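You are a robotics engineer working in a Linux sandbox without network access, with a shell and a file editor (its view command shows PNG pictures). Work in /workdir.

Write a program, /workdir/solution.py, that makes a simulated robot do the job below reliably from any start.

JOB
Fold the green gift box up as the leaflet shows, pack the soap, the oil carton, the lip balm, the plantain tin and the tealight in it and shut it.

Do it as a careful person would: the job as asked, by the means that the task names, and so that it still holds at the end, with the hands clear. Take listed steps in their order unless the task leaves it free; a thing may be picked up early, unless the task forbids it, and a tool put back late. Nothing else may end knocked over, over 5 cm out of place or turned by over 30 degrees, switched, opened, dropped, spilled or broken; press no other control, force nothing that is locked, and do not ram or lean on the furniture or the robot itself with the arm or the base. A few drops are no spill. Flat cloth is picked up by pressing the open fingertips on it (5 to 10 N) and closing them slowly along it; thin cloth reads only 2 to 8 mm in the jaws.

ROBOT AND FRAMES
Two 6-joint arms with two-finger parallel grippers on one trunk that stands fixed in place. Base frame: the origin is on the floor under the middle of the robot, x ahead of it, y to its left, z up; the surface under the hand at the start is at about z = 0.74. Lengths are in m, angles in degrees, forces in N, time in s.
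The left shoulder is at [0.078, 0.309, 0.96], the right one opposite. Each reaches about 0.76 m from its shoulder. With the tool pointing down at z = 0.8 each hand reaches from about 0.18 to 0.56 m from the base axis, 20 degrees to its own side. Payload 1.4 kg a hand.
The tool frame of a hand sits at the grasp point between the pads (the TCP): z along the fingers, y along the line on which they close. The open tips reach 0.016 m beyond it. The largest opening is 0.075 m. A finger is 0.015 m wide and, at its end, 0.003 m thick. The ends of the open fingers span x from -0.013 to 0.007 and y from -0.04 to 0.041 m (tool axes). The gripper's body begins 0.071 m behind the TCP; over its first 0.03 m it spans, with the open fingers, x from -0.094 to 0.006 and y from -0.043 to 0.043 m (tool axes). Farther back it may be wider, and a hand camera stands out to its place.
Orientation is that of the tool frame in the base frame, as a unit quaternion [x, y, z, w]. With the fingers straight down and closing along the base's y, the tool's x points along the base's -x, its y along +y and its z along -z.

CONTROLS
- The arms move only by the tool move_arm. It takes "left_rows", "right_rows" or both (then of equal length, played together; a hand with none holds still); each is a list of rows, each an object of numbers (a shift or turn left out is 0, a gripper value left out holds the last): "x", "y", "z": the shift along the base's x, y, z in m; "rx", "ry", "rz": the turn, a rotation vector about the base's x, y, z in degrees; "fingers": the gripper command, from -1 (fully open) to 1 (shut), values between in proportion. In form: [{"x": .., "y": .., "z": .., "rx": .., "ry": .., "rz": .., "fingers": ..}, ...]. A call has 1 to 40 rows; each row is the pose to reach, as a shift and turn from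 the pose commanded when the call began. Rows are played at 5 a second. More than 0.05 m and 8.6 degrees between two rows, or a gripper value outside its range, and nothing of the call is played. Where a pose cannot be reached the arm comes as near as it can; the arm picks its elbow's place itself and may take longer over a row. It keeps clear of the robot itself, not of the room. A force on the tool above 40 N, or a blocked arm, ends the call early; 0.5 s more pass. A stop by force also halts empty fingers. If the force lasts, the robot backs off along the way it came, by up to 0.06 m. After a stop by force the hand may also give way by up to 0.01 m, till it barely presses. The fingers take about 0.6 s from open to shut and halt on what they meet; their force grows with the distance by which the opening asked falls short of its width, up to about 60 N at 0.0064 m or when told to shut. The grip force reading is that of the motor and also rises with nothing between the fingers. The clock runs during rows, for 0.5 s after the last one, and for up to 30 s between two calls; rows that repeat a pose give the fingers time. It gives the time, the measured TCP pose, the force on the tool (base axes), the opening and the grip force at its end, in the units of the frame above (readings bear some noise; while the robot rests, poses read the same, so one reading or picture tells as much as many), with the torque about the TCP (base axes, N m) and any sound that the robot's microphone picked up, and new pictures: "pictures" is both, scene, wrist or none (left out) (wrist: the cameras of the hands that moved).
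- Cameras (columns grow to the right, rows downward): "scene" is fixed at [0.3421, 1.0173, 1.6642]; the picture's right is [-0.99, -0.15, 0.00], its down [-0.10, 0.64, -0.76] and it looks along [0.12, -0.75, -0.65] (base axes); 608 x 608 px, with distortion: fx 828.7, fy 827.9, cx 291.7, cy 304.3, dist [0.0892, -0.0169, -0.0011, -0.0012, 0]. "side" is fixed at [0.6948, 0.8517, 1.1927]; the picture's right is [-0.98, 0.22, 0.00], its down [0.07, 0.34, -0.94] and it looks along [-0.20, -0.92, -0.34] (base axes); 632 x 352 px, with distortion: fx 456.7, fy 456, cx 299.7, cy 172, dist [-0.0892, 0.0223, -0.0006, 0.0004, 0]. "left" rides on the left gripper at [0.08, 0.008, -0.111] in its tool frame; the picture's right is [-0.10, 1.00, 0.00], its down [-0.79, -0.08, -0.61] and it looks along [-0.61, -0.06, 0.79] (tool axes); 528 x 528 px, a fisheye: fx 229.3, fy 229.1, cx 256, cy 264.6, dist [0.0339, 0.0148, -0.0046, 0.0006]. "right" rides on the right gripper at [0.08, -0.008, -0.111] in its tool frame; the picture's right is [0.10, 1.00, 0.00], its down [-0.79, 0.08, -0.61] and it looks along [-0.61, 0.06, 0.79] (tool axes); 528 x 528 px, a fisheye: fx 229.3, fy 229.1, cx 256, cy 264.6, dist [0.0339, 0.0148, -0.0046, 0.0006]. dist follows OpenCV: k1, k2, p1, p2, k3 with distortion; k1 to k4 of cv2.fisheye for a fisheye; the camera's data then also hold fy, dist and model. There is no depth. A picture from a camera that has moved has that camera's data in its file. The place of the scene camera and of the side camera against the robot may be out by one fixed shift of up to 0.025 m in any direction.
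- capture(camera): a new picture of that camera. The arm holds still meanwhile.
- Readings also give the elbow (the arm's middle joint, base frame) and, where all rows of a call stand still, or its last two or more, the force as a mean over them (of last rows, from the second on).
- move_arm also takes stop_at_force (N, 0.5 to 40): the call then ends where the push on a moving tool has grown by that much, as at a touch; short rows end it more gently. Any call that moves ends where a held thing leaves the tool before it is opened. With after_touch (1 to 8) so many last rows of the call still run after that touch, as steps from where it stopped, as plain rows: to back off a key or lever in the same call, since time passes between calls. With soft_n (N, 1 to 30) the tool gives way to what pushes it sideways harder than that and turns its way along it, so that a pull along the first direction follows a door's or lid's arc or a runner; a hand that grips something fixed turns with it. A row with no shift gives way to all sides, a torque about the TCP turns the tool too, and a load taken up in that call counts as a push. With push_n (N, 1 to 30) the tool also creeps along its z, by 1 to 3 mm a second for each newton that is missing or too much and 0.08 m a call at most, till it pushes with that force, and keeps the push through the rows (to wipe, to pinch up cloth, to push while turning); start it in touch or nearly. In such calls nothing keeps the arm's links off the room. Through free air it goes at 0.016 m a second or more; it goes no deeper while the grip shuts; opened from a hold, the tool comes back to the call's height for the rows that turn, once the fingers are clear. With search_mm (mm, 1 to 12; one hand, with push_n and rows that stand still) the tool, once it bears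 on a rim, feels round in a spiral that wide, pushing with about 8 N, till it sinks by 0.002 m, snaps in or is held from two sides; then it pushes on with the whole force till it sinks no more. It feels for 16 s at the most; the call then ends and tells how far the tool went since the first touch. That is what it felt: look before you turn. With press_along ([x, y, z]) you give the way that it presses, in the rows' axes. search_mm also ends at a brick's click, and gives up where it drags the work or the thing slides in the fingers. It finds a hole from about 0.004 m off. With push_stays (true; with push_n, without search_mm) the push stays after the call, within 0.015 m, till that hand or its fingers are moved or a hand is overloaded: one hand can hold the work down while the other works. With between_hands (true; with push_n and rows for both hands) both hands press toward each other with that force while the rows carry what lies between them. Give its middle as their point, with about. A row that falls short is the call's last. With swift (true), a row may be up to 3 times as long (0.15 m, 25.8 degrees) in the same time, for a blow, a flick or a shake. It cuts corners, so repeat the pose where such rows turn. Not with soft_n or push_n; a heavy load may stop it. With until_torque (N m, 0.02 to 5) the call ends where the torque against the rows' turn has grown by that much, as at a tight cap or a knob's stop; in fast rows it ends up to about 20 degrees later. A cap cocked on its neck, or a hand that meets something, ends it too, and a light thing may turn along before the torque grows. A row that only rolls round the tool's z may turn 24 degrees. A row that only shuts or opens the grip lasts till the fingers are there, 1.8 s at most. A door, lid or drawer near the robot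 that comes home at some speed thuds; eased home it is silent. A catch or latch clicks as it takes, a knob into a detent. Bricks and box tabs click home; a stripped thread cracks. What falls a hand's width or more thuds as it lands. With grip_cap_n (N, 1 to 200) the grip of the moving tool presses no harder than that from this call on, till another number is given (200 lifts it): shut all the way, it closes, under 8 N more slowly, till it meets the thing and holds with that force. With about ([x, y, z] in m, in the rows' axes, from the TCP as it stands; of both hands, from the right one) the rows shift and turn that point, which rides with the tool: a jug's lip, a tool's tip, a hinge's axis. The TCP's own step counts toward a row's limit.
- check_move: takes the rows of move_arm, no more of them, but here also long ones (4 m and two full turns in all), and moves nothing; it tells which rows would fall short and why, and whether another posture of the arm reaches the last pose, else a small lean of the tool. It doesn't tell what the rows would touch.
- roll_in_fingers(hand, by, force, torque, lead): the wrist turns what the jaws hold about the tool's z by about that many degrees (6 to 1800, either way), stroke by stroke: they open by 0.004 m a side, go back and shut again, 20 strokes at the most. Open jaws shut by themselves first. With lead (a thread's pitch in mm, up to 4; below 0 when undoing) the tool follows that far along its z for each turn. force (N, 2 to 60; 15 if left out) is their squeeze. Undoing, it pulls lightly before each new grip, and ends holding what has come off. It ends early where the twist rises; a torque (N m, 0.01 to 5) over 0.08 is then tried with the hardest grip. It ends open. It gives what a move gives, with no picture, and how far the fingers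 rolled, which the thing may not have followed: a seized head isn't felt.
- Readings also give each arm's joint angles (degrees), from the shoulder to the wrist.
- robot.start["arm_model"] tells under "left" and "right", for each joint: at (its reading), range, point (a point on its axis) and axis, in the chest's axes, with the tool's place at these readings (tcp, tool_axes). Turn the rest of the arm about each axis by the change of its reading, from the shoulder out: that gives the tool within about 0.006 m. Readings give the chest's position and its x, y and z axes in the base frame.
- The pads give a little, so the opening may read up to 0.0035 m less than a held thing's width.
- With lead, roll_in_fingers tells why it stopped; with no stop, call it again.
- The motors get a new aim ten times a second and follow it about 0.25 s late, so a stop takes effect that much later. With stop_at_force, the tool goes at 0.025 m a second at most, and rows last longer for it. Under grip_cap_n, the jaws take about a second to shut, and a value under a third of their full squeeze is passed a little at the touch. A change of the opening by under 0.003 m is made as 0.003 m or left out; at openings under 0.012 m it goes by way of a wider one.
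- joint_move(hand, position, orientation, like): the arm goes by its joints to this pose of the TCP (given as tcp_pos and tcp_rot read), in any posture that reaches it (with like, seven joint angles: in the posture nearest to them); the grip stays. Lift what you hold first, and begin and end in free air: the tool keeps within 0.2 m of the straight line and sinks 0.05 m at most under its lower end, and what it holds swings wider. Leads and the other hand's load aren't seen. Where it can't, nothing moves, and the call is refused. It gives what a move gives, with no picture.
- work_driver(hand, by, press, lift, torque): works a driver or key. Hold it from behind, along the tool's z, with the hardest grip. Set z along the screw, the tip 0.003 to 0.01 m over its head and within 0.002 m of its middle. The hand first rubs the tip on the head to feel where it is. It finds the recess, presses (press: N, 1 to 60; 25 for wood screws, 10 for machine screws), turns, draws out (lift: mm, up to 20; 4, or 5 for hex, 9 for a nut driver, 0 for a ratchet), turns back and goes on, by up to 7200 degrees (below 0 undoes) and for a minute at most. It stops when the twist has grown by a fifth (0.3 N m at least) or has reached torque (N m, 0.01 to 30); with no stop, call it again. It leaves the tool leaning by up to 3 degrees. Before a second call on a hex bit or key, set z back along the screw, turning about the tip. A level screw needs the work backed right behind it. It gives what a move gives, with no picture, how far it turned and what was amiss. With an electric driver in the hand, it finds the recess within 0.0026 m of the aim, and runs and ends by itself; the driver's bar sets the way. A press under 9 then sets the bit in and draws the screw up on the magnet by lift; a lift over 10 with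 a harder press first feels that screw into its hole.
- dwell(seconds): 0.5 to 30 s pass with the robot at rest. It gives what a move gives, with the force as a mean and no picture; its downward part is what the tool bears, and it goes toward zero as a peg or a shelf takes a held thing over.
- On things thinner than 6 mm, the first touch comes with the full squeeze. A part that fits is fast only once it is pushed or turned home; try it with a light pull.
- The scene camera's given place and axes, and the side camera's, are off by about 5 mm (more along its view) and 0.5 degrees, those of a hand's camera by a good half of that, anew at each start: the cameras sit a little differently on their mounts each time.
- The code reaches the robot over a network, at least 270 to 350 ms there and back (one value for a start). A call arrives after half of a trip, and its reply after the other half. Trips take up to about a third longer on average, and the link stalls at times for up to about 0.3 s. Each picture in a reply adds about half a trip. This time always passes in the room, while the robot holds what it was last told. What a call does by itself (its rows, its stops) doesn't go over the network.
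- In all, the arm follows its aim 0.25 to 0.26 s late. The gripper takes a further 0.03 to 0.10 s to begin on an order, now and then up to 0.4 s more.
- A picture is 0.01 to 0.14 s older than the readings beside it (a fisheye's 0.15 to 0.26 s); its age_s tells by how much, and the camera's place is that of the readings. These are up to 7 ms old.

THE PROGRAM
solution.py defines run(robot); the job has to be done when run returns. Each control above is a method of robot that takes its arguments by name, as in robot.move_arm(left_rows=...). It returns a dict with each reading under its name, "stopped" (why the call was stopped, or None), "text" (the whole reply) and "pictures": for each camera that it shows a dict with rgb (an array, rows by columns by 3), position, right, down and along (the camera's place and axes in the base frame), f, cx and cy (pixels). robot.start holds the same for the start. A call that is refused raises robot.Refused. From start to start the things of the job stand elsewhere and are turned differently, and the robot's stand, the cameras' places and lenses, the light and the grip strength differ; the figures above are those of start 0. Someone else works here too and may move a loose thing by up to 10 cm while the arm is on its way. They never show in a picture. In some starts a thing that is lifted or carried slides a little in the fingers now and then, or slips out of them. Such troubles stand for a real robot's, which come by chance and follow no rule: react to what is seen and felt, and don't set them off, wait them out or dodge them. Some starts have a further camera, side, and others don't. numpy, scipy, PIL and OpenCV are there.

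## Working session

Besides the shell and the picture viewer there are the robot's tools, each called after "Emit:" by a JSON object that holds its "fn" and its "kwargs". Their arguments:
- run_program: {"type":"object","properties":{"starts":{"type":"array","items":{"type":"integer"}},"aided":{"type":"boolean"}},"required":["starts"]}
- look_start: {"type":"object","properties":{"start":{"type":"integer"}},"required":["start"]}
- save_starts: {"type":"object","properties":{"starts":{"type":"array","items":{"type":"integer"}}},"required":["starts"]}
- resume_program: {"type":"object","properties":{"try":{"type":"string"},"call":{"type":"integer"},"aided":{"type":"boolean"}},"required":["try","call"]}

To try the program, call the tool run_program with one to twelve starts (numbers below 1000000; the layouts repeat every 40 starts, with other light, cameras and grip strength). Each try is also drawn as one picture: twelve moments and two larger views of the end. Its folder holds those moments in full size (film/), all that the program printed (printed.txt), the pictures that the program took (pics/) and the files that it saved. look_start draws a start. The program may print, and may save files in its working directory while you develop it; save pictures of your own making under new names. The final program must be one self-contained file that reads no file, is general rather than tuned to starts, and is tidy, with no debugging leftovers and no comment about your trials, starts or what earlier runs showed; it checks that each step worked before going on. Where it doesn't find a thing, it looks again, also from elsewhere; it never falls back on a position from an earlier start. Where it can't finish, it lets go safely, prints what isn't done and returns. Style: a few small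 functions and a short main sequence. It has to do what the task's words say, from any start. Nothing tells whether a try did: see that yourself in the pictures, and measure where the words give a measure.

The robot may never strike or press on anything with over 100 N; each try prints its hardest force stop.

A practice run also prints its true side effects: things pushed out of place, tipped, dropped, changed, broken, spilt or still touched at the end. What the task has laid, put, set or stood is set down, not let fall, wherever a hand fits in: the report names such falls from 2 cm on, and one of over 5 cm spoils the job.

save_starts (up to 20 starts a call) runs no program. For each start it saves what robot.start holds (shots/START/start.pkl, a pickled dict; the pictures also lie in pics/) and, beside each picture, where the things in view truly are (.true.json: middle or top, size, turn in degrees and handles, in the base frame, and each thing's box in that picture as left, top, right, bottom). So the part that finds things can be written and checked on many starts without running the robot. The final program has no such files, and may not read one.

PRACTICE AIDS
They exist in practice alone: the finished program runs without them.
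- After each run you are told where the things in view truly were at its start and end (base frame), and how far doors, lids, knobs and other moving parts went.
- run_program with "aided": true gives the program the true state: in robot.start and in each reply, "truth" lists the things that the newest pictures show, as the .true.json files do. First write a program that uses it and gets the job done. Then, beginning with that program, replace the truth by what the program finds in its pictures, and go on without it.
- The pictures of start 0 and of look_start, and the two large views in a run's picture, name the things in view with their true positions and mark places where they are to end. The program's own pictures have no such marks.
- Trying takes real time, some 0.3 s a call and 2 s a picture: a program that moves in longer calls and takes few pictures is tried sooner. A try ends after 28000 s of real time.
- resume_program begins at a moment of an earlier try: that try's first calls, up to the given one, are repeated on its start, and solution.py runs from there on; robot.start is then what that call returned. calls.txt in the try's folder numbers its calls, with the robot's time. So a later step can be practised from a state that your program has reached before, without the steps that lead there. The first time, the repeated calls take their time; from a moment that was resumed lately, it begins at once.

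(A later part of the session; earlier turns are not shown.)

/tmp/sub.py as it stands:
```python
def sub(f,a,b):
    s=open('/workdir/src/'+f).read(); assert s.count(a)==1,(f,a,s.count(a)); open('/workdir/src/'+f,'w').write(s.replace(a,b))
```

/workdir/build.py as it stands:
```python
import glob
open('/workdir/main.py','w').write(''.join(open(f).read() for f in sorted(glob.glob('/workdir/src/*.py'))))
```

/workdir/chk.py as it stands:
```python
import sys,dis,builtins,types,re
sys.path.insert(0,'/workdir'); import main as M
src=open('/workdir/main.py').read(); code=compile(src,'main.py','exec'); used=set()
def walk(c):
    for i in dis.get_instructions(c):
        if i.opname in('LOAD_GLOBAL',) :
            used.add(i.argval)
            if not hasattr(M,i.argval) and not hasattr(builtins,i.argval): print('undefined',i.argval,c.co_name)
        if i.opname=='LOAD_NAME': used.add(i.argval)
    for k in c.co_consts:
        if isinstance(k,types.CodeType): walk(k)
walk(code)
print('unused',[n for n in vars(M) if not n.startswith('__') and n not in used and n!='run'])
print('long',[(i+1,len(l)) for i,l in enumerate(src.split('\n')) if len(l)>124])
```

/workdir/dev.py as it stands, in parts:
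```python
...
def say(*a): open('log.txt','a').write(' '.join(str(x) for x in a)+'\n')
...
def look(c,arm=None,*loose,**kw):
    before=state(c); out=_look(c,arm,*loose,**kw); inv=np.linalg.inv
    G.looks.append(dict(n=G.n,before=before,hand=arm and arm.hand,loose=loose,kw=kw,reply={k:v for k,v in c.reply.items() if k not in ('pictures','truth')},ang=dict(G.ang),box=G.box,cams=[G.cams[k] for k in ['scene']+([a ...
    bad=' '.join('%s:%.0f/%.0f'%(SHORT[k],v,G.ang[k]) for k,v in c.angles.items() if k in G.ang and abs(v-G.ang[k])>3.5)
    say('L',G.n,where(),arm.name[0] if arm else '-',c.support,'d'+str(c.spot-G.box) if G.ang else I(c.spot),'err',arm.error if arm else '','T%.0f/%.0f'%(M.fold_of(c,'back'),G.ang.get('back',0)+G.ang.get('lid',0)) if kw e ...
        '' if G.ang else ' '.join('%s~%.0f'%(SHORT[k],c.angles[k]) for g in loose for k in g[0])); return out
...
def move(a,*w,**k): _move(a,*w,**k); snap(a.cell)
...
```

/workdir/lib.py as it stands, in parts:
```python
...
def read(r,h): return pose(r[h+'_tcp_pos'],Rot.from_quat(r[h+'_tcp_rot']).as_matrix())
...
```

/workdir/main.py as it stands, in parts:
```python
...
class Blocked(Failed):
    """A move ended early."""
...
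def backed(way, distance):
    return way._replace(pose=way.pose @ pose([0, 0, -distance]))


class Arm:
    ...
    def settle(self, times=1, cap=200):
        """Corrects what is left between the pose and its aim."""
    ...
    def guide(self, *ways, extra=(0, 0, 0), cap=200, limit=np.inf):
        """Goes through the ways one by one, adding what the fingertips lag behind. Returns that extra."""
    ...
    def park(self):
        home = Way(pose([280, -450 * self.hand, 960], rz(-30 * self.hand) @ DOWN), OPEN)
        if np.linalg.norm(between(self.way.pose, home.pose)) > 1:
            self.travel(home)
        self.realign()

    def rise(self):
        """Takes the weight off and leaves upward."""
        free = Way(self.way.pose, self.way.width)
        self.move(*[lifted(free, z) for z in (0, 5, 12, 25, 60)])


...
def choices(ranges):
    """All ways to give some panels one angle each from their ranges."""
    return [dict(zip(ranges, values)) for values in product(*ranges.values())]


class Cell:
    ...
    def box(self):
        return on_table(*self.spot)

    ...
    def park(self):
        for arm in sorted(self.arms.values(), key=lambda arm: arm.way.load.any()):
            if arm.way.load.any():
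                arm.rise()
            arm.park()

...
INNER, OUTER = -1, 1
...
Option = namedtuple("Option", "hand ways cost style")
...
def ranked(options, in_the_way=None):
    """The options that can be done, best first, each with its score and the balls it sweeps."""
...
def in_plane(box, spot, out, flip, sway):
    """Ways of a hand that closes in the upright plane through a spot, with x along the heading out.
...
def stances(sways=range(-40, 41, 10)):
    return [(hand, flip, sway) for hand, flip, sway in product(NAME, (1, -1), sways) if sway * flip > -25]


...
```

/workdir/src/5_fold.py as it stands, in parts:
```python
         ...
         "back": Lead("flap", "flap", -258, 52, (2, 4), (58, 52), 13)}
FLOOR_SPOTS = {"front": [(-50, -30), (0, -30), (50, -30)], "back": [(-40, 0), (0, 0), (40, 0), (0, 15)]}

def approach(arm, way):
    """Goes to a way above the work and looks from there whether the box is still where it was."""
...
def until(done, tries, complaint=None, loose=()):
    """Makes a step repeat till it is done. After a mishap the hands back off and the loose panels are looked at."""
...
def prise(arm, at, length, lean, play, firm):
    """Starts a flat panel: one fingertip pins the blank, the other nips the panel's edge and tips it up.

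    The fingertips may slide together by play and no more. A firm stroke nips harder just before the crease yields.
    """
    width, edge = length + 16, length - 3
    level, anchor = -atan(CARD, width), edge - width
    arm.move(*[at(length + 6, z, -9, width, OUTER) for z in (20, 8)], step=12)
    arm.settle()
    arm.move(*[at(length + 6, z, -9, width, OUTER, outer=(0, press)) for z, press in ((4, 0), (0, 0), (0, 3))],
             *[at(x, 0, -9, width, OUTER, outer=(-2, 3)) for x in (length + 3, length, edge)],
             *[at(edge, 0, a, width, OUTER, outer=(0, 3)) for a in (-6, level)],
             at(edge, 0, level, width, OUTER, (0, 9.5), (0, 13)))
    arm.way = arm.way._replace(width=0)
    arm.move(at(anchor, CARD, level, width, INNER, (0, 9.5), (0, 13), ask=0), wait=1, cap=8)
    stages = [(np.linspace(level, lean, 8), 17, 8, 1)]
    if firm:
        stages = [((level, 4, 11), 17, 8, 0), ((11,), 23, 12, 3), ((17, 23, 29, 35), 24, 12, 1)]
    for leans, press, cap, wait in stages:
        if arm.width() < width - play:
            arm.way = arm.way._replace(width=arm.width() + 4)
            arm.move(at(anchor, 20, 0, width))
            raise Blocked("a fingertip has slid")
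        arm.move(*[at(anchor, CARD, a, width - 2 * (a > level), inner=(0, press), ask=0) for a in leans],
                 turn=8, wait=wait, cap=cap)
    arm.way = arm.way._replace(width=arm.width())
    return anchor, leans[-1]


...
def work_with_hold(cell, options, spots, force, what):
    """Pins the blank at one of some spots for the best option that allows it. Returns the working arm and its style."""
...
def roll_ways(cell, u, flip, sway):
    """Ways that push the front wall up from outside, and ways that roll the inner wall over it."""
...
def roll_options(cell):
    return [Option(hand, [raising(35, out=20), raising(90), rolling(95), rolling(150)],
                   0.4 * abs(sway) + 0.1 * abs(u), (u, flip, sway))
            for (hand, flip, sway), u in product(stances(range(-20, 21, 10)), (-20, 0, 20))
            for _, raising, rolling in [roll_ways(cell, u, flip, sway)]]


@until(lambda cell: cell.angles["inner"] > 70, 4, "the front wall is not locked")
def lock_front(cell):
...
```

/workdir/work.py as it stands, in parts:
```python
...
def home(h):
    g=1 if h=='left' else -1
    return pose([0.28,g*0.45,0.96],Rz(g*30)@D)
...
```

Emit:
{"fn": "resume_program", "kwargs": {"try": "092_start59", "call": 269, "aided": true}}

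```text
start 59: the program ran to its end; ended at 814 s after 70 calls; force stops 0; side effects: none; picture: runs/102_start59/film.png
truly, at the start (base frame, m): green gift box middle [0.448, 0.008, 0.741], turned 174.0 degrees; soap middle [0.419, 0.361, 0.75], turned 78.0 degrees; green gift box inside top [0.447, 0.006, 0.743], turned 174.0 degrees; oil carton middle [0.391, -0.406, 0.751], turned 43.0 degrees; lip balm middle [0.388, -0.326, 0.751], turned 67.0 degrees; plantain tin middle [0.344, 0.28, 0.749], turned 114.0 degrees; tealight middle [0.504, 0.292, 0.748], turned -33.0 degrees; green gift box right front ear middle [0.332, 0.113, 0.741], turned to -0.0 degrees (shut 90.0, open 0.0); green gift box right side middle [0.322, 0.021, 0.741], turned to 0.0 degrees (shut 90.0, open 0.0); green gift box right lid wing middle [0.315, -0.16, 0.741], turned to 0.0 degrees (shut 90.0, open 0.0); green gift box right back ear middle [0.313, -0.07, 0.741], turned to 0.0 degrees (shut 90.0, open 0.0); green gift box wall top middle [0.46, 0.126, 0.741], turned to -0.0 degrees (shut 90.0, open 0.0); green gift box front wall middle [0.457, 0.098, 0.741], turned to -0.0 degrees (shut 90.0, open 0.0); green gift box inner wall middle [0.463, 0.153, 0.741], turned to -0.0 degrees (shut 90.0, open 0.0); green gift box lid middle [0.43, -0.169, 0.741], turned to -0.0 degrees (shut 90.0, open 0.0); green gift box back wall middle [0.438, -0.083, 0.741], turned to -0.0 degrees (shut 90.0, open 0.0)
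truly, at the end (base frame, m): green gift box middle [0.366, -0.008, 0.742], turned 180.0 degrees; soap middle [0.419, 0.361, 0.75], turned 78.0 degrees; green gift box inside top [0.366, -0.009, 0.743], turned 180.0 degrees; oil carton middle [0.391, -0.406, 0.751], turned 43.0 degrees; lip balm middle [0.438, -0.345, 0.751], turned 68.0 degrees; plantain tin middle [0.344, 0.28, 0.749], turned 114.0 degrees; tealight middle [0.504, 0.292, 0.748], turned -33.0 degrees; green gift box inner wall middle [0.366, 0.118, 0.771], turned to 1.3 degrees (shut 90.0, open 0.0); green gift box wall top middle [0.366, 0.109, 0.745], turned to 70.7 degrees (shut 90.0, open 0.0); green gift box front wall middle [0.366, 0.084, 0.741], turned to 0.0 degrees (shut 90.0, open 0.0); green gift box right front ear middle [0.29, 0.06, 0.769], turned to 82.4 degrees (shut 90.0, open 0.0); green gift box left front ear middle [0.441, 0.059, 0.769], turned to 81.8 degrees (shut 90.0, open 0.0); green gift box right side middle [0.261, -0.007, 0.766], turned to 83.4 degrees (shut 90.0, open 0.0); green gift box left side middle [0.469, -0.008, 0.766], turned to 84.9 degrees (shut 90.0, open 0.0); green gift box right back ear middle [0.288, -0.075, 0.769], turned to 82.0 degrees (shut 90.0, open 0.0); green gift box left back ear middle [0.442, -0.075, 0.768], turned to 81.3 degrees (shut 90.0, open 0.0)
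truly, parts that move: green gift box right front ear turns from 90 (shut) to 0 (open) degrees: -0 at the start, -0 to 83.8 on the way, 82.4 at the end; green gift box right side turns from 90 (shut) to 0 (open) degrees: 0 at the start, 0 to 83.5 on the way, 83.4 at the end; green gift box right lid wing turns from 90 (shut) to 0 (open) degrees: 0 at the start, 0 to 0.3 on the way, 0.3 at the end; green gift box right back ear turns from 90 (shut) to 0 (open) degrees: 0 at the start, 0 to 82.7 on the way, 82 at the end; green gift box wall top turns from 90 (shut) to 0 (open) degrees: -0 at the start, -0.4 to 133.1 on the way, 70.7 at the end; green gift box front wall turns from 90 (shut) to 0 (open) degrees: -0 at the start, -0.2 to 0.1 on the way, 0 at the end; green gift box inner wall turns from 90 (shut) to 0 (open) degrees: -0 at the start, -1.5 to 11.9 on the way, 1.3 at the end; green gift box lid turns from 90 (shut) to 0 (open) degrees: -0 at the start, -0 to -0 on the way, -0 at the end
```

```bash
cd /workdir; grep -hE '^V|^K|^X|move<prise' runs/102_start59/log.txt | awk '/^m/{printf "%s %s %s %s %s; ", $(12), $(13), $(14),$(15),$(16); next} {print}' | cut -c1-330; sed -n 183,290p src/3_arms.py
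```

```text
w70 g0 box(368 3 -1); w70 g0   ; w65 g11   ; w42 g0   ; K top l lean55 sway10 -0->-0 true 1 -0
w71 g0   ; w70 g0   ; w65 g6   ; w62 g7 top=9 inner=8 ; w58 g8   ; w36 g0 box(366 3 -1); K top l lean55 sway10 -0->3 true 5 -2
w71 g0   ; w70 g0   ; w66 g9   ; w65 g5 top=14 inner=6 ; w57 g7   ; w71 g0 box(364 1 0); K top l lean55 sway10 3->6 true 7 0
w69 g0   ; w68 g0   ; w65 g10   ; w37 g0 box(363 -5 0); K top l lean55 sway10 6->16 true 17 -1
K top r lean46 sway10 16->29 true 30 -1
K top r lean46 sway10 29->72 true 71 1
    """All ways to give some panels one angle each from their ranges."""
    return [dict(zip(ranges, values)) for values in product(*ranges.values())]


class Cell:
    """The robot with its beliefs: the box's place and angles, the scene camera's and the joints' errors."""

    def __init__(self, robot):
        self.robot, self.reply, self.heard = robot, robot.start, ""
        self.gains = {camera: white_balance(Picture(robot.start["pictures"][camera])) for camera in ("scene", *NAME.values())}
        self.arms = {hand: Arm(self, hand) for hand in NAME}
        self.angles = dict.fromkeys(list(PANELS)[1:], 0.0)
        self.spot = np.array([420.0, 0, 0])
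        self.errors = np.zeros(18)
        self.errors_cov = np.diag(np.r_[[12] * 3, [0.4] * 3, JOINT_ERROR, JOINT_ERROR] ** 2)
        self.things, self.table_edge, self.done = [], 0, []

    def call(self, control, **arguments):
        reply = getattr(self.robot, control)(**arguments)
        self.reply = {**self.reply, **reply}
        self.heard += " ".join(re.findall(r"heard.*", reply["text"]))
        return reply

    def capture(self, camera):
        return Picture(self.call("capture", camera=camera)["pictures"][camera], self.gains[camera])

    def box(self):
        return on_table(*self.spot)

    def edges(self, without=()):
        """Points on the panels' edges, in the base frame."""
        pick = ~np.isin(EDGE_PANEL, with_children(without))
        return place(self.box() @ panel_poses(self.angles), EDGE_PANEL[pick], EDGE[pick])

    def park(self):
        for arm in sorted(self.arms.values(), key=lambda arm: arm.way.load.any()):
            if arm.way.load.any():
                arm.rise()
            arm.park()

    def back_off(self, *loose):
        """Lets go with both hands, clears the work and looks."""
        for arm in sorted(self.arms.values(), key=lambda arm: arm.way.load.any()):
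            for _ in range(3 * (arm.way.pose[2, 3] < TABLE + 170)):
                with suppress(Blocked):
                    arm.move(arm.way._replace(width=min(OPEN, arm.width() + 15) * (not arm.way.load.any())))
                    arm.rise()
                    break
            arm.realign()
        self.park()
        self.look(None, *loose)

    def look(self, arm=None, *loose, guesses=({},)):
        """Finds the box anew with the scene camera and with an arm's own.

        Each of loose holds choices of angles for panels that may have turned, to be told apart by their faces.
        Guesses, the likeliest first, are such choices to be told apart by their edges.
        Returns the pictures, each with its camera's true pose.
        """
        if arm:
            arm.realign()
            self.call("dwell", seconds=0.5)
        pictures = [self.capture("scene")] + ([self.capture(arm.name)] if arm else [])
        joints = arm.joints() if arm else None
        own = slice(12, 18) if arm and arm.hand == RIGHT else slice(6, 12)

        def cameras(x):
            found = [pictures[0].pose @ nudge(x[:6])]
            if arm:
                found.append(base_shift(arm.hand, x[own]) @ tool_at(arm.hand, joints + x[own] + x[18:24]) @ arm.mount)
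            return found

        def views(x):
            return np.linalg.inv(cameras(x)) @ on_table(*x[24:27])

        def fit(start, angles, free, panels, reaches):
            lying = panel_poses(angles)[1:, 2, 2] > cos(2)
            cov = np.diag(np.r_[np.zeros(18), [0.6] * 6, 15, 15, 5, np.where(lying, 0.3, 2.5)] ** 2)
            cov[:18, :18] = self.errors_cov
            return fit_edges(pictures, lambda x: views(x)[:, None] @ panel_poses(dict(zip(angles, x[27:]))),
                             np.r_[self.errors, np.zeros(6), start[24:27], list(angles.values())], cov,
                             np.r_[start[:27], list(angles.values())], free, panels, reaches)

        def find(spots):
            angles = dict(self.angles)
            x = max((fit(np.r_[self.errors, np.zeros(6), spot], angles, np.r_[:6, 24:27], still, np.c_[[12, 12, 8, 5, 3, 2]])
                     for spot in spots), key=lambda result: result[2])[0]
            x = fit(x, angles, np.r_[:6, own, 18:27], still, [(2, reach) for reach in (25, 18, 12, 7, 4, 3)])[0]
            for group in loose:
                angles.update(best_angles(pictures, views(x), angles, group))
            fits = [fit(x, {**angles, **guess}, np.r_[:6, own, 18:len(x)], list(INDEX.values()), ((3, 5), (2, 3), (2, 2)))
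                    for guess in guesses]
            x, cov, support = fits[np.argmax([sum(support) - 4 * rank for rank, (_, _, support) in enumerate(fits)])]
            return sum(support), x, cov

        moving = with_children([name for group in (*loose, guesses) for name in group[0]])
        still = [k for k in INDEX.values() if k not in moving]
        greenest = best_place(pictures[0], pictures[0].pose @ nudge(self.errors[:6]), self.angles, still, self.spot)
        self.support, x, cov = find([self.spot, greenest])
        if self.support < SURE:
            self.support, x, cov = find(self.spot + np.mgrid[-90:91:30, -90:91:30, -12:13:12].reshape(3, -1).T)
        if self.support < SURE and arm:
            raise Blocked("the box is not to be seen")
        self.errors, self.errors_cov, self.spot = x[:18], cov[:18, :18], x[24:27]
        self.angles = dict(zip(self.angles, x[27:]))
        if arm:
            arm.error, arm.shift = x[own] + x[18:24], base_shift(arm.hand, x[own])
        return list(zip(pictures, cameras(x)))
```

```bash
cd /workdir && sed -n '/^def stances/,/^def /p;/^def in_plane/,/^def on_panel/p;/^def ranked/,/^def /p' src/4_plan.py; grep -n "^TIP\|^INNER\|OUTER =" src/*.py; sed -n '/    def travel/,/^def choices/p' src/3_arms.py
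```

```text
def ranked(options, in_the_way=None):
    """The options that can be done, best first, each with its score and the balls it sweeps."""
    found = []
    for option in options:
        margin, balls = room(option.hand, option.ways)
        if margin > 0 and in_the_way is not None:
            margin = min(margin, gap(balls, in_the_way))
        if margin > 0:
            found.append((min(margin, 28) - option.cost, option, balls))
    return sorted(found, key=lambda entry: -entry[0])


def pointing(point, R, force=0):
def in_plane(box, spot, out, flip, sway):
    """Ways of a hand that closes in the upright plane through a spot, with x along the heading out.

    Each puts one fingertip at (x, z) with the tool leaning inward; inner and outer are the
    forces (outward, downward) that the two fingertips put on the work.
    """
    plane = box @ pose([*spot, 0], rz(out))

    def at(x, z, lean, width, tip=INNER, inner=(0, 0), outer=(0, 0), ask=None):
        R = plane[:3, :3] @ ry(-lean) @ rx(sway) @ rz(90 * flip) @ DOWN
        levers = {g: R @ (TIP - [0, flip * g * width / 2, 0]) for g in (INNER, 0, OUTER)}
        load = sum(push(levers[g], plane[:3, :3] @ [f[0], 0, -f[1]]) for g, f in ((INNER, inner), (OUTER, outer)))
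        return Way(pose(carry(plane, [x, 0, z]) - levers[tip], R), width if ask is None else ask, load)

    return at


def on_panel(box, name, point, along, flip):
def stances(sways=range(-40, 41, 10)):
    return [(hand, flip, sway) for hand, flip, sway in product(NAME, (1, -1), sways) if sway * flip > -25]


src/1_base.py:99:TIP = np.array([-2, 0, 16.0])
src/4_plan.py:10:INNER, OUTER = -1, 1
    def travel(self, way, cap=200):
        """Goes up, over everything on the table, and down to a way. At long reach the tool leans outward on its way."""
        def over(T, leans=12):
            points = carry(T, hand_points(max(way.width, self.way.width)))
            apart = np.linalg.norm(points[:, None, :2] - edges[:, :2], axis=2)
            clear = np.maximum((edges[:, 2] - np.maximum(apart - 70, 0)).max(1), TABLE + 50) + 25
            high = pose([0, 0, max(0, *(clear - points[:, 2]))]) @ T
            q = joints_for(self.hand, high)[0]
            if leans and (q[3] > HIGHEST[3] - 8 or q[2] < 30):
                heading = rz(self.hand * q[0])
                return over(pose(T[:3, 3], heading @ ry(-3) @ heading.T @ T[:3, :3]), leans - 1)
            return high

        edges = self.cell.edges()[::2]
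        first, last = (joints_for(self.hand, over(T))[0] for T in (self.way.pose, way.pose))
        path = [over(tool_at(self.hand, q)) for q in np.linspace(first, last, int(abs(last - first).max() / 5) + 2)]
        self.move(Way(path[0], self.way.width), *[Way(T, way.width) for T in path[1:]], way, step=45, turn=8, cap=cap)

    def park(self):
        home = Way(pose([280, -450 * self.hand, 960], rz(-30 * self.hand) @ DOWN), OPEN)
        if np.linalg.norm(between(self.way.pose, home.pose)) > 1:
            self.travel(home)
        self.realign()

    def rise(self):
        """Takes the weight off and leaves upward."""
        free = Way(self.way.pose, self.way.width)
        self.move(*[lifted(free, z) for z in (0, 5, 12, 25, 60)])


# ---------------------------------------------------------------- the robot and what it knows

ANY_ANGLE = range(-2, 132, 2)
SURE = 80  # so many edge points have to bear out a fit
JOINT_ERROR = [0.7, 0.8, 1.3, 2.3, 2.3, 2.5]


def choices(ranges):
```

```bash
cd /workdir && cat > /tmp/e4.py <<'EOF'
exec(open('/tmp/sub.py').read())
sub('5_fold.py', '''        stages = [((level, 4, 11), 17, 8, 0), ((11,), 23, 12, 3), ((17, 23, 29, 35), 24, 12, 1)]
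''','''        stages, play = [((level, 4, 11), 17, 8, 0), ((11,), 23, 12, 3), ((17, 23, 29, 35), 24, 12, 1)], play - 1.5
''')
s=open('src/5_fold.py').read()
a=s.index('@until(lambda cell: cell.angles["inner"] > 70')
new='''def roll_front(cell):
    """Rolls the front wall over the ears and squeezes it. Returns the arm that did it."""
    arm, style = work_with_hold(cell, roll_options(cell), FLOOR_SPOTS["front"], 18, "front wall")
    start = cell.angles["front"]
    approach(arm, backed(roll_ways(cell, *style)[1](start, out=16), 55))
    at, raising, rolling = roll_ways(cell, *style)
    arm.move(raising(start, out=16), step=10)
    arm.settle()
    up = [raising(angle, force) for angle, force in ((45, 1), (56, 3), (66, 4), (75, 5), (83, 6)) if angle > start]
    with suppress(Blocked):
        arm.guide(*up, raising(88, 6), raising(90, 6, width=55), rolling(62, 6), rolling(78, 6, 1), rolling(92, 5, 3),
                  rolling(104, 3, 5), rolling(116, 2, 6, 1), rolling(128, 3, 6, 1), rolling(140, 4, 6, 1),
                  rolling(150, 4, 5, 1), rolling(160, 3, 4, 1), cap=30)
        arm.move(at(68, 14, 0, 20, OUTER, outer=(0, 3), ask=0), wait=4, cap=45)
        arm.move(*[at(68, 14, -a, width, OUTER, outer=(0, 3), ask=0) for a, width in ((5, 20), (10, 19), (5, 12), (0, 10))],
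                 turn=3, wait=3, cap=45)
    arm.move(at(78, 14, 0, 30, OUTER), wait=2)
    arm.move(at(78, 30, 0, 60, OUTER), at(78, 85, -20, 74, OUTER), step=15)
    return arm


def press_ridge(cell):
    """Presses the folded front wall down with the fingertips across its ridge. Returns the arm that did it."""
    def ways(flip, sway):
        at = in_plane(cell.box(), (0, 62), 0, flip, sway)
        return [at(0, z, 0, 40, 0, (0, f), (0, f)) for z, f in ((105, 0), (64, 0), (55, 0), (54, 4), (53, 11))]

    found = ranked(Option(hand, ways(flip, sway), abs(sway), (flip, sway)) for hand, flip, sway in stances((-10, 0, 10)))
    if not found:
        raise Blocked("the front wall is out of reach")
    arm, style = cell.arms[found[0][1].hand], found[0][1].style
    approach(arm, ways(*style)[0])
    high, near, *down = ways(*style)
    arm.move(near, step=15)
    arm.settle()
    arm.move(*down, step=5, wait=4)
    arm.rise()
    arm.move(high)
    return arm


def see_front(arm):
    """Looks how the front wall stands; after a click it is known to be home."""
    if "click" in arm.cell.heard:
        arm.cell.angles.update(front=90, top=85, inner=95)
        arm.cell.look(arm)
    else:
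        arm.cell.look(arm, FRONT_LOOSE)
    arm.cell.park()


@until(lambda cell: "click" in cell.heard and cell.angles["inner"] > 70, 7, "the front wall is not locked", [FRONT_LOOSE])
def lock_front(cell):
    """Folds the front wall double and brings it down till its tabs click into the floor."""
    cell.heard = ""
    see_front(roll_front(cell))
    if "click" not in cell.heard and cell.angles["inner"] > 85:
        see_front(press_ridge(cell))
'''
open('src/5_fold.py','w').write(s[:a]+new)
sub('5_fold.py','''FLOOR_SPOTS = ''','''FRONT_LOOSE = [*choices({"front": range(35, 95, 6), "top": (65, 85), "inner": range(0, 70, 11)}),
               {"front": 90, "top": 72, "inner": 106}]
FLOOR_SPOTS = ''')
EOF
python3 /tmp/e4.py && python3 build.py && python3 chk.py; grep -h -o 'heard.*' runs/09[128]_*/log.txt | cut -c1-60 | sort | uniq -c | sort -rn | head -5; cat > solution.py <<'EOF'
import sys; sys.path.insert(0,'/workdir')
import dev, main as M, numpy as np
def go(c):
    M.see_front(c.arms[M.LEFT])
    dev.say('V',c.angles['front'],c.angles['top'],c.angles['inner'])
    if c.angles['inner']>85: M.see_front(M.press_ridge(c))
    M.lock_front(c)
def run(robot): dev.start(robot,M.run,go)
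EOF
grep -n '^39[4-7] ' runs/098_start49/calls.txt
```

```text
unused []
long [(698, 126), (774, 125), (1366, 128), (1618, 126), (1659, 126)]
     31 heard: click, click
      1 heard: thud
394:394 849.3 s move_arm
395:395 851.5 s move_arm
396:396 852.7 s joint_move
397:397 854.0 s dwell
```

Emit:
{"fn": "resume_program", "kwargs": {"try": "098_start49", "call": 395, "aided": true}}

```text
start 49: the program ran to its end; ended at 1002 s after 74 calls; force stops 1, the hardest at 40 N; side effects: none; picture: runs/103_start49/film.png
truly, at the start (base frame, m): green gift box middle [0.495, 0.099, 0.741], turned 179.0 degrees; soap middle [0.488, 0.404, 0.75], turned -78.0 degrees; green gift box inside top [0.495, 0.097, 0.743], turned 179.0 degrees; oil carton middle [0.49, -0.421, 0.751], turned -178.0 degrees; lip balm middle [0.514, -0.318, 0.751], turned -112.0 degrees; plantain tin middle [0.484, 0.324, 0.749], turned 115.0 degrees; tealight middle [0.589, 0.324, 0.748], turned -91.0 degrees; lid middle [0.28, 0.76, 0.974], turned -140.0 degrees; lavender oil bottle middle [0.28, 0.76, 0.94], turned -140.0 degrees; lid middle [0.28, 0.83, 0.974], turned 180.0 degrees; eucalyptus oil bottle middle [0.28, 0.83, 0.94], turned 180.0 degrees; green gift box right front ear middle [0.371, 0.194, 0.741], turned to -0.0 degrees (shut 90.0, open 0.0); green gift box lid flap middle [0.49, -0.16, 0.741], turned to 0.0 degrees (shut 90.0, open 0.0); green gift box inner wall middle [0.498, 0.246, 0.741], turned to -0.0 degrees (shut 90.0, open 0.0); green gift box right lid wing middle [0.376, -0.079, 0.741], turned to 0.0 degrees (shut 90.0, open 0.0); green gift box wall top middle [0.497, 0.218, 0.741], turned to -0.0 degrees (shut 90.0, open 0.0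)
truly, at the end (base frame, m): green gift box middle [0.417, 0.029, 0.741], turned 177.0 degrees; soap middle [0.488, 0.404, 0.75], turned -78.0 degrees; green gift box inside top [0.417, 0.028, 0.743], turned 177.0 degrees; oil carton middle [0.49, -0.421, 0.751], turned -178.0 degrees; lip balm middle [0.502, -0.332, 0.751], turned -89.0 degrees; plantain tin middle [0.484, 0.324, 0.749], turned 115.0 degrees; tealight middle [0.589, 0.324, 0.748], turned -91.0 degrees; lid middle [0.28, 0.76, 0.974], turned -140.0 degrees; lavender oil bottle middle [0.28, 0.76, 0.94], turned -140.0 degrees; green gift box lid flap middle [0.402, -0.229, 0.742], turned to 0.1 degrees (shut 90.0, open 0.0); lid middle [0.28, 0.83, 0.974], turned 180.0 degrees; eucalyptus oil bottle middle [0.28, 0.83, 0.94], turned 180.0 degrees; green gift box right lid wing middle [0.291, -0.144, 0.742], turned to 0.0 degrees (shut 90.0, open 0.0); green gift box lid middle [0.406, -0.148, 0.742], turned to 0.0 degrees (shut 90.0, open 0.0); green gift box right front ear middle [0.348, 0.097, 0.767], turned to 89.6 degrees (shut 90.0, open 0.0); green gift box wall top middle [0.42, 0.093, 0.791], turned to 81.7 degrees (shut 90.0, open 0.0)
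truly, parts that move: green gift box right front ear turns from 90 (shut) to 0 (open) degrees: -0 at the start, -11.8 to 150 on the way, 89.6 at the end; green gift box lid flap turns from 90 (shut) to 0 (open) degrees: 0 at the start, 0 to 0.2 on the way, 0.1 at the end; green gift box inner wall turns from 90 (shut) to 0 (open) degrees: -0 at the start, -4.4 to 118.5 on the way, 97.4 at the end; green gift box right lid wing turns from 90 (shut) to 0 (open) degrees: 0 at the start, 0 to 0.1 on the way, 0 at the end; green gift box wall top turns from 90 (shut) to 0 (open) degrees: -0 at the start, -0.6 to 135.7 on the way, 81.7 at the end; green gift box front wall turns from 90 (shut) to 0 (open) degrees: -0 at the start, -0.6 to 92.5 on the way, 89.5 at the end; green gift box right side turns from 90 (shut) to 0 (open) degrees: 0 at the start, 0 to 140.2 on the way, 88.9 at the end; green gift box lid turns from 90 (shut) to 0 (open) degrees: -0 at the start, -0.2 to 0.8 on the way, 0 at the end
```

```bash
cd /workdir; grep -vE 'travel|park' runs/103_start49/log.txt | cut -c1-190 | head -50; grep -l 'heard: thud' runs/09[128]_*/log.txt; grep -h -B2 -A2 'heard: thud' runs/09[128]_*/log.txt | cut -c1-200
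```

```text
match 0.07999999999999952 851.5 [0.3985, 0.0611, 0.852] [0.3698, -0.0165, 0.7664]
resumed /workdir/runs/098_start49/cell.pkl 395
L 399 see_front<go l 194 d[-0.2 -1.  -0.1] err [0.5 0.2 0.3 0.1 0.9 3.9]  BAD front:83/90 top:86/70 inner:1/108 nfe:82/90 ffe:84/90  box(400 13 -4) top=70 nbe=82 inner=108 front=90 fbe=81 ns
m 401 t868 move<rise r (-4 -31 65) e(-1 -4 -2) w0 g38  box(397 13 -4) 
V 83.27692447889919 86.17914142156341 0.8955069547297616
P 17 (-1, [0, -1, 0], (0, -30))
L 407 approach<pin r 364 d[ 0.6 -1.8 -0.4] err [-0.3 -1.3  2.1  2.7  1.4 -1.6]  BAD top:89/70 inner:3/108 nfe:83/90 ffe:84/90  
m 408 t887 move<pin r (-4 -25 3) e(4 -6 -1) w0 g36  box(405 20 -5) 
L 412 approach<roll_front l 205 d[-0.  -1.3 -0. ] err [0.1 0.1 0.2 0.1 1.1 4. ]  BAD top:90/70 inner:3/107 nfe:84/90 ffe:84/90  
m 413 t896 move<roll_front l (-2 65 64) e(2 -1 3) w74 g0  
m 414 t897 settle<roll_front l (5 66 65) e(-5 -1 2) w74 g0  
m 415 t898 move<guide l (-6 45 68) e(7 2 -0) w74 g2  
m 416 t900 move<guide l (-0 51 60) e(4 1 -1) w55 g1  box(407 20 -5) top=58 inner=66 
m 417 t902 move<guide l (-0 47 55) e(4 2 -1) w53 g2  
m 418 t903 move<guide l (-0 45 50) e(4 3 -2) w50 g2  
m 419 t905 move<guide l (-1 44 43) e(5 3 -1) w48 g2  
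m 420 t906 move<guide l (-2 48 30) e(7 1 7) w45 g1  front=86 ns=86 
m 421 t908 move<guide l (-3 49 27) e(8 -0 8) w41 g0  inner=72 
m 422 t909 move<guide l (-3 51 25) e(9 -1 7) w36 g2  top=61 inner=77 
m 423 t910 move<guide l (-2 52 24) e(10 -0 5) w32 g2  top=63 inner=80 front=90 nfe=92 ffe=92 
m 424 t912 move<guide l (-2 55 20) e(11 -0 4) w27 g2  top=69 inner=84 
m 425 t913 move<guide l (-2 59 17) e(12 -3 4) w20 g1  top=76 inner=89 ns=88 nfe=90 ffe=90 
m 426 t915 move<roll_front l (-2 64 17) e(1 -6 -3) w8 g39  top=70 inner=110 
m 427 t918 move<roll_front l (-2 66 16) e(2 -3 -2) w9 g40  top=72 inner=108 
m 428 t920 move<roll_front l (-7 66 8) e(7 -4 6) w30 g0  top=75 inner=104 
m 429 t922 move<roll_front l (2 48 95) e(-2 -5 3) w74 g0  
L 432 see_front<lock_front l 217 d[-0.5 -0.3  0.5] err [0.1 0.3 0.3 0.1 1.  3.8]  BAD front:79/90 top:87/77 inner:13/102 nfe:85/90 ffe:84/90  top=77 
m 434 t932 move<rise r (-7 -33 70) e(-3 -7 -7) w0 g36  
P 18 (-1, [20, -1, 0], (0, -30))
L 439 approach<pin r 353 d[ 0.3 -2.1  0.3] err [-0.3 -1.5  2.3  2.6  1.2 -1.4]  BAD front:82/90 top:86/78 inner:12/101 nfe:85/90 ffe:85/90  
m 440 t949 move<pin r (-1 -28 4) e(1 -2 -2) w0 g40  box(415 28 -5) 
L 444 approach<roll_front l 168 d[-0.3 -1.3  0.6] err [0.2 0.2 0.1 0.1 1.  4.3]  BAD front:83/90 top:86/79 inner:12/100 nfe:85/90 ffe:86/90  
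m 445 t958 move<roll_front l (16 67 65) e(4 -0 1) w74 g0  
m 446 t959 settle<roll_front l (19 69 64) e(1 -1 3) w74 g0  
m 447 t961 move<guide l (15 45 68) e(6 5 -1) w74 g2  top=80 heard: click, click
m 448 t962 move<guide l (15 45 68) e(8 5 -1) w74 g1  
m 449 t963 move<guide l (21 50 61) e(5 5 -2) w55 g1  
m 450 t965 move<guide l (21 46 56) e(4 7 -3) w55 g2  
m 451 t967 move<guide l (21 44 50) e(4 8 -3) w50 g1  box(417 29 -5) 
m 452 t968 move<guide l (21 44 43) e(4 8 -2) w47 g1  
m 453 t970 move<guide l (16 45 27) e(8 7 9) w44 g0  inner=99 
m 454 t972 move<guide l (16 48 22) e(11 6 14) w41 g0  
m 455 t973 move<guide l (16 49 20) e(13 7 16) w37 g1  
m 456 t974 move<guide l (16 51 19) e(15 7 15) w33 g1  
m 457 t975 move<guide l (16 54 19) e(17 7 13) w27 g1  
m 458 t977 move<guide l (19 59 15) e(14 5 13) w21 g0  
m 459 t979 move<roll_front l (21 62 15) e(-1 -4 -1) w9 g44  top=82 
m 460 t982 move<roll_front l (20 66 13) e(-1 -3 1) w9 g44  box(419 31 -4) 
m 461 t983 move<roll_front l (16 64 10) e(4 -1 4) w30 g0  
m 462 t986 move<roll_front l (22 49 94) e(-2 -5 4) w74 g0  
runs/091_start54/log.txt
right hand out of reach, approached as far as the arm can: row 1 (row 1: the arm can't take that pose from this
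m 868 t2059 move<rise r (53 -22 179) e(10 3 8) w37 g0  lid=44 flap=79 
m 870 t2064 move<travel r (-189 -452 206) e(3 0 -2) w75 g0  lid=33 flap=75 heard: thud
L 871 back_off<run_step - 135 d[-4.1  0.4 -0. ] err  BAD top:76/92 inner:93/87 back:44/61 lid:16/33 flap:62/75 ns:94/90 nbe:82/86 nw:93/87 ffe:79/90 fbe:82/87  
m 872 t2069 move<travel r (12 -470 69) e(5 -3 4) w75 g0  back=39 fbe=85 
```

```bash
cd /workdir && cat > /tmp/e5.py <<'EOF'
exec(open('/tmp/sub.py').read())
s=open('src/5_fold.py').read()
a=s.index('def see_front(')
new='''def see_front(arm):
    """Looks how the front wall stands. It stays upright only when it is folded double with its tabs caught."""
    cell = arm.cell
    if "click" not in cell.heard:
        cell.look(arm, FRONT_LOOSE)
    if "click" in cell.heard or cell.angles["front"] > 70:
        cell.angles.update(front=90, top=85, inner=95)
        cell.look(arm)
    cell.park()


@until(lambda cell: "click" in cell.heard and cell.angles["inner"] > 85, 7, "the front wall is not locked", [FRONT_LOOSE])
def lock_front(cell):
    """Folds the front wall double and brings it down till its tabs click into the floor."""
    see_front(roll_front(cell))
    if "click" not in cell.heard and cell.angles["inner"] > 85:
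        see_front(press_ridge(cell))
'''
new=new.replace('cell.angles["inner"] > 85','cell.angles["inner"] > 78')
open('src/5_fold.py','w').write(s[:a]+new)
sub('5_fold.py','''FRONT_LOOSE = [*choices({"front": range(35, 95, 6), "top": (65, 85), "inner": range(0, 70, 11)}),
               {"front": 90, "top": 72, "inner": 106}]
''','''FRONT_LOOSE = choices({"front": range(35, 95, 6), "top": (65, 85), "inner": range(0, 70, 11)})
''')
EOF
python3 /tmp/e5.py && python3 build.py && python3 chk.py; sed -i "s/>85/>78/" solution.py; python3 - <<'EOF'
import glob,re,pickle
# what the looks after a failed roll said of the front
for f in sorted(glob.glob('/workdir/runs/08[79]_*/log.txt')+glob.glob('/workdir/runs/09[1278]_*/log.txt')):
    for l in open(f):
        if l.startswith('L') and ' lock_front<' in l:
            m=re.findall(r'(?:front|top|inner):[-\d]+/[-\d]+',l)
            if any(x.startswith('front') for x in m) or any(x.startswith('inner') and abs(eval(x[6:].replace('/','-')))>12 for x in m): print(f[14:-8],*m,end=' | ')
EOF
```

```text
unused []
long [(698, 126), (774, 125), (1365, 128), (1617, 126), (1658, 126)]
089_start17 top:85/62 inner:22/49 | 089_start9 top:85/64 inner:22/48 | 091_start55 front:48/52 top:85/30 inner:11/72 | 091_start55 front:43/52 top:85/32 inner:33/72 | 091_start55 front:43/52 top:84/32 inner:21/72 | 091_start55 front:43/52 top:84/32 inner:22/72 | 091_start74 top:86/64 inner:23/50 | 091_start75 front:79/90 top:85/70 inner:11/108 | 092_start53 front:49/53 top:82/66 inner:-2/10 | 092_start71 top:86/70 inner:1/108 | 097_start59 front:47/52 top:85/31 inner:11/70 | 097_start59 front:48/52 top:83/32 inner:21/71 | 097_start59 front:48/52 top:63/33 inner:42/71 | 097_start59 top:63/33 inner:42/71 | 098_start107 top:83/65 inner:31/50 | 098_start49 front:42/53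 top:84/52 inner:32/61 | 098_start49 front:82/90 top:86/70 inner:12/108 | 098_start49 front:79/90 top:87/70 inner:12/109 | 098_start49 front:80/90 top:86/70 inner:12/108 | 
```

Emit:
{"fn": "resume_program", "kwargs": {"try": "098_start49", "call": 395, "aided": true}}

```text
start 49: the program ran to its end; ended at 1211 s after 178 calls; force stops 0; side effects: none; picture: runs/104_start49/film.png
truly, at the start (base frame, m): green gift box middle [0.495, 0.099, 0.741], turned 179.0 degrees; soap middle [0.488, 0.404, 0.75], turned -78.0 degrees; green gift box inside top [0.495, 0.097, 0.743], turned 179.0 degrees; oil carton middle [0.49, -0.421, 0.751], turned -178.0 degrees; lip balm middle [0.514, -0.318, 0.751], turned -112.0 degrees; plantain tin middle [0.484, 0.324, 0.749], turned 115.0 degrees; tealight middle [0.589, 0.324, 0.748], turned -91.0 degrees; lid middle [0.28, 0.76, 0.974], turned -140.0 degrees; lavender oil bottle middle [0.28, 0.76, 0.94], turned -140.0 degrees; lid middle [0.28, 0.83, 0.974], turned 180.0 degrees; eucalyptus oil bottle middle [0.28, 0.83, 0.94], turned 180.0 degrees; green gift box right front ear middle [0.371, 0.194, 0.741], turned to -0.0 degrees (shut 90.0, open 0.0); green gift box lid flap middle [0.49, -0.16, 0.741], turned to 0.0 degrees (shut 90.0, open 0.0); green gift box inner wall middle [0.498, 0.246, 0.741], turned to -0.0 degrees (shut 90.0, open 0.0); green gift box right lid wing middle [0.376, -0.079, 0.741], turned to 0.0 degrees (shut 90.0, open 0.0); green gift box wall top middle [0.497, 0.218, 0.741], turned to -0.0 degrees (shut 90.0, open 0.0)
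truly, at the end (base frame, m): green gift box middle [0.421, 0.033, 0.742], turned 176.0 degrees; soap middle [0.488, 0.404, 0.75], turned -78.0 degrees; green gift box inside top [0.421, 0.031, 0.743], turned 176.0 degrees; oil carton middle [0.49, -0.421, 0.751], turned -178.0 degrees; lip balm middle [0.502, -0.332, 0.751], turned -89.0 degrees; plantain tin middle [0.484, 0.324, 0.749], turned 115.0 degrees; tealight middle [0.589, 0.324, 0.748], turned -91.0 degrees; lid middle [0.28, 0.76, 0.974], turned -140.0 degrees; lavender oil bottle middle [0.28, 0.76, 0.94], turned -140.0 degrees; green gift box lid flap middle [0.401, -0.225, 0.742], turned to 0.1 degrees (shut 90.0, open 0.0); lid middle [0.28, 0.83, 0.974], turned 180.0 degrees; eucalyptus oil bottle middle [0.28, 0.83, 0.94], turned 180.0 degrees; green gift box right lid wing middle [0.292, -0.138, 0.742], turned to 0.0 degrees (shut 90.0, open 0.0); green gift box lid middle [0.407, -0.144, 0.742], turned to -0.0 degrees (shut 90.0, open 0.0); green gift box wall top middle [0.426, 0.096, 0.791], turned to 88.3 degrees (shut 90.0, open 0.0); green gift box front wall middle [0.426, 0.099, 0.766], turned to 89.4 degrees (shut 90.0, open 0.0)
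truly, parts that move: green gift box right front ear turns from 90 (shut) to 0 (open) degrees: -0 at the start, -0 to 91.4 on the way, 89.6 at the end; green gift box lid flap turns from 90 (shut) to 0 (open) degrees: 0 at the start, 0 to 0.1 on the way, 0.1 at the end; green gift box inner wall turns from 90 (shut) to 0 (open) degrees: -0 at the start, -0 to 110.6 on the way, 90.9 at the end; green gift box right lid wing turns from 90 (shut) to 0 (open) degrees: 0 at the start, 0 to 0 on the way, 0 at the end; green gift box wall top turns from 90 (shut) to 0 (open) degrees: -0 at the start, -0 to 88.3 on the way, 88.3 at the end; green gift box back wall turns from 90 (shut) to 0 (open) degrees: 0.2 at the start, -0.4 to 0.2 on the way, -0.1 at the end; green gift box right back ear turns from 90 (shut) to 0 (open) degrees: 82.2 at the start, 79.8 to 82.2 on the way, 80 at the end; green gift box front wall turns from 90 (shut) to 0 (open) degrees: 89.7 at the start, 85.5 to 90.5 on the way, 89.4 at the end
```

```bash
cd /workdir; grep -vE 'travel|park' runs/104_start49/log.txt | cut -c1-190 | head -30
```

```text
match 0.07999999999999952 851.5 [0.3985, 0.0611, 0.852] [0.3698, -0.0165, 0.7664]
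resumed /workdir/runs/098_start49/cell.pkl 395
L 399 see_front<go l 178 d[-0.2 -0.9 -0.1] err [0.4 0.1 0.3 0.2 1.  4. ]  BAD front:82/90 top:85/70 inner:0/108 nfe:82/90  box(400 13 -4) top=70 nbe=82 inner=108 front=90 fbe=81 ns=88 nfe=90
L 402 see_front<go l 204 d[ 0.1 -0.7 -0.2] err [ 0.3  0.3  0.3 -0.   0.9  3.7]  BAD top:85/70 inner:95/108 nfe:86/90  
m 404 t871 move<rise r (-5 -33 65) e(-1 -3 -2) w0 g37  box(397 13 -4) 
V 89.11913409504665 84.9614257522162 95.0
L 410 approach<press_ridge l 256 d[ 0.3 -1.5 -0.4] err [ 0.2  0.6  0.1 -0.5  0.7  4.1]  BAD top:85/70 inner:95/107 nfe:86/90  
m 411 t890 move<press_ridge l (-5 64 63) e(4 -2 1) w40 g0  
m 412 t891 settle<press_ridge l (-0 61 61) e(0 1 3) w40 g0  
m 413 t895 move<press_ridge l (-6 63 48) e(6 -1 5) w40 g0  
m 414 t898 move<rise l (4 59 112) e(-3 3 1) w40 g0  
m 415 t899 move<press_ridge l (-2 63 105) e(2 -1 -0) w40 g0  
L 418 see_front<go l 236 d[-0.3 -1.7 -0.3] err [ 0.2  0.6  0.2 -0.4  0.6  4.2]  BAD front:72/90 top:86/70 inner:12/107 nfe:85/90  
L 421 see_front<go l 257 d[ 0.3 -1.4 -0.4] err [ 0.2  0.6  0.3 -0.4  0.8  4. ]  BAD top:85/70 inner:95/107 nfe:85/90  
P 18 (-1, [20, -1, 0], (0, -30))
L 426 approach<pin r 387 d[ 0.6 -1.6 -0.5] err [-0.3 -1.1  1.9  2.8  1.7 -1.7]  BAD top:85/70 inner:95/107 nfe:85/90  
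m 427 t925 move<pin r (-5 -26 2) e(5 -4 1) w0 g40  box(403 19 -5) 
L 431 approach<roll_front l 167 d[ 0.5 -1.6 -0.1] err [ 0.2  0.4  0.  -0.2  1.1  4.1]  BAD top:85/70 inner:95/107 nfe:85/90  
m 432 t934 move<roll_front l (15 63 63) e(5 -1 4) w75 g0  
m 433 t936 settle<roll_front l (22 64 64) e(-2 -2 3) w75 g0  
m 434 t937 move<guide l (15 44 67) e(5 3 1) w75 g0  top=58 inner=66 
m 435 t938 move<guide l (18 49 62) e(5 4 -2) w57 g1  box(405 18 -6) 
m 436 t940 move<guide l (19 45 57) e(5 6 -4) w54 g2  
m 437 t941 move<guide l (19 42 51) e(6 8 -5) w52 g1  
m 438 t943 move<guide l (18 42 42) e(7 9 -1) w49 g1  
m 439 t944 move<guide l (17 45 30) e(9 8 6) w45 g0  front=86 ns=86 fs=86 
m 440 t946 move<guide l (18 47 25) e(10 8 10) w41 g1  inner=74 
m 441 t947 move<guide l (18 48 23) e(11 8 10) w36 g1  top=62 inner=77 
m 442 t948 move<guide l (17 51 22) e(13 9 8) w32 g2  top=65 inner=81 front=88 
m 443 t949 move<guide l (18 52 21) e(14 11 5) w27 g2  top=68 inner=83 
```

```bash
cd /workdir && grep -vE 'travel|park|guide|settle|pin|^P' runs/104_start49/log.txt | tail -n +16 | cut -c1-150 | head -70
```

```text
m 445 t952 move<roll_front l (18 61 21) e(1 -3 -7) w9 g39  top=70 inner=110 front=90 
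m 446 t955 move<roll_front l (18 63 20) e(2 -0 -6) w9 g40  box(407 19 -5) top=73 inner=108 
m 447 t957 move<roll_front l (17 63 11) e(3 -1 3) w30 g0  top=70 
m 448 t959 move<roll_front l (22 48 95) e(-2 -5 3) w74 g0  
L 451 see_front<lock_front l 234 d[-0.9 -0.7 -0.3] err [ 0.4  0.5  0.3 -0.2  1.   4.1]  BAD front:82/90 top:66/70 inner:34/108 nfe:85/90  
L 454 see_front<lock_front l 255 d[-0.6 -0.5 -0.4] err [ 0.3  0.5  0.3 -0.2  0.9  3.9]  BAD top:85/70 inner:95/108  
m 456 t973 move<rise r (-3 -31 71) e(-5 -7 -8) w0 g40  
L 461 approach<press_ridge l 267 d[-0.5 -0.7 -0.3] err [ 0.2  0.7  0.4 -0.5  0.7  4.1]  BAD top:85/70 inner:95/108 nfe:86/90  
m 462 t990 move<press_ridge l (-4 63 63) e(3 -1 1) w40 g0  
m 464 t994 move<press_ridge l (-7 65 47) e(6 -4 6) w40 g0  
m 465 t997 move<rise l (4 62 113) e(-4 1 0) w40 g0  
m 466 t999 move<press_ridge l (-2 66 104) e(2 -4 1) w40 g0  
L 469 see_front<lock_front l 245 d[-1.2 -1.9 -0.2] err [ 0.5  0.7  0.3 -0.5  0.5  4.2]  BAD front:71/90 top:86/70 inner:12/107 nfe:85/90  
L 472 see_front<lock_front l 266 d[-0.4 -1.6 -0.3] err [ 0.4  0.7  0.3 -0.5  0.7  4. ]  BAD top:85/70 inner:95/107 nfe:86/90  
L 482 approach<roll_front l 167 d[ 1.3 -1.7 -0.3] err [ 0.2  0.4  0.1 -0.4  1.   4.2]  BAD top:85/70 inner:95/107 nfe:84/90  
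m 483 t1033 move<roll_front l (15 62 67) e(5 -0 0) w75 g0  
m 496 t1052 move<roll_front l (18 62 16) e(1 -4 -2) w8 g39  top=70 inner=111 
m 497 t1055 move<roll_front l (18 65 15) e(2 -2 -1) w9 g40  box(415 26 -5) 
m 498 t1056 move<roll_front l (14 64 8) e(6 -2 6) w30 g0  
m 499 t1059 move<roll_front l (20 48 93) e(-1 -5 5) w74 g0  inner=108 
L 502 see_front<lock_front l 241 d[-0.7 -0.5  0.6] err [ 0.2  0.5  0.4 -0.2  0.9  3.9]  BAD front:80/90 top:86/70 inner:12/108 nfe:84/90  
L 505 see_front<lock_front l 257 d[-0.7 -0.1  0.2] err [ 0.3  0.6  0.4 -0.4  0.9  3.8]  BAD top:85/70 inner:95/108 nfe:86/90  
m 507 t1072 move<rise r (-4 -35 70) e(-4 -4 -7) w0 g37  box(413 25 -5) 
L 512 approach<press_ridge l 272 d[ 0.5 -0.6  0.4] err [ 0.2  0.7  0.4 -0.6  0.7  4.1]  BAD top:85/70 inner:95/108 nfe:85/90  
m 513 t1089 move<press_ridge l (-5 63 64) e(5 -2 0) w40 g0  
m 515 t1094 move<press_ridge l (-5 64 48) e(5 -2 5) w40 g0  
m 516 t1097 move<rise l (4 61 113) e(-4 1 -0) w40 g0  
m 517 t1098 move<press_ridge l (1 63 108) e(-1 -1 -3) w40 g0  
L 520 see_front<lock_front l 239 d[-0.9 -1.8  0.5] err [ 0.5  0.7  0.3 -0.6  0.5  4.1]  BAD front:72/90 top:86/70 inner:12/107 nfe:84/90  
L 523 see_front<lock_front l 264 d[-0.2 -1.6  0.3] err [ 0.4  0.8  0.4 -0.6  0.6  4. ]  BAD top:85/70 inner:95/107 nfe:85/90 fs:92/88  
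L 533 approach<roll_front l 174 d[ 0.6 -1.6  0.7] err [ 0.2  0.5  0.2 -0.5  0.9  4.2]  BAD top:85/70 inner:95/107 nfe:84/90  
m 534 t1134 move<roll_front l (15 62 66) e(5 -1 2) w75 g0  
m 547 t1152 move<roll_front l (19 62 19) e(1 -4 -5) w9 g40  top=70 inner=110 front=90 
m 548 t1155 move<roll_front l (19 64 18) e(1 -1 -4) w9 g40  top=73 
m 549 t1157 move<roll_front l (16 64 10) e(4 -1 4) w30 g0  top=75 inner=104 
m 550 t1159 move<roll_front l (20 49 94) e(-1 -6 4) w72 g0  
L 553 see_front<lock_front l 245 d[-0.8 -0.2  0.7] err [ 0.4  0.6  0.4 -0.4  1.   4.2]  BAD front:82/90 top:66/77 inner:34/102 nfe:85/90  top=77 inner
L 556 see_front<lock_front l 266 d[-0.4  0.   0.6] err [ 0.2  0.7  0.4 -0.4  0.8  3.9]  BAD top:85/78 inner:95/101 nfe:86/90  
m 558 t1173 move<rise r (-3 -35 70) e(-4 -5 -7) w0 g38  box(421 33 -4) 
L 563 approach<press_ridge l 296 d[-0.8 -1.3 -0.5] err [ 0.2  0.8  0.4 -0.7  0.7  4.1]  BAD top:85/78 inner:95/101 nfe:86/90  
m 564 t1189 move<press_ridge l (-6 63 63) e(6 -1 1) w40 g0  
m 566 t1194 move<press_ridge l (-7 65 45) e(7 -4 8) w40 g0  top=88 inner=91 heard: click, click
m 567 t1197 move<rise l (4 62 112) e(-4 0 1) w40 g0  
m 568 t1198 move<press_ridge l (-2 66 106) e(2 -4 -1) w40 g0  
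L 571 see_front<lock_front l 303 d[-0.3 -1.2 -0.5] err [ 0.5  0.8  0.4 -0.7  0.7  4. ]  BAD inner:95/91 nfe:86/90  
S 573 t1210 lock_front box(421 33 -4) top=88 nbe=80 inner=91 front=89 fbe=81 ns=89 nfe=90 fs=89
wall 375
```

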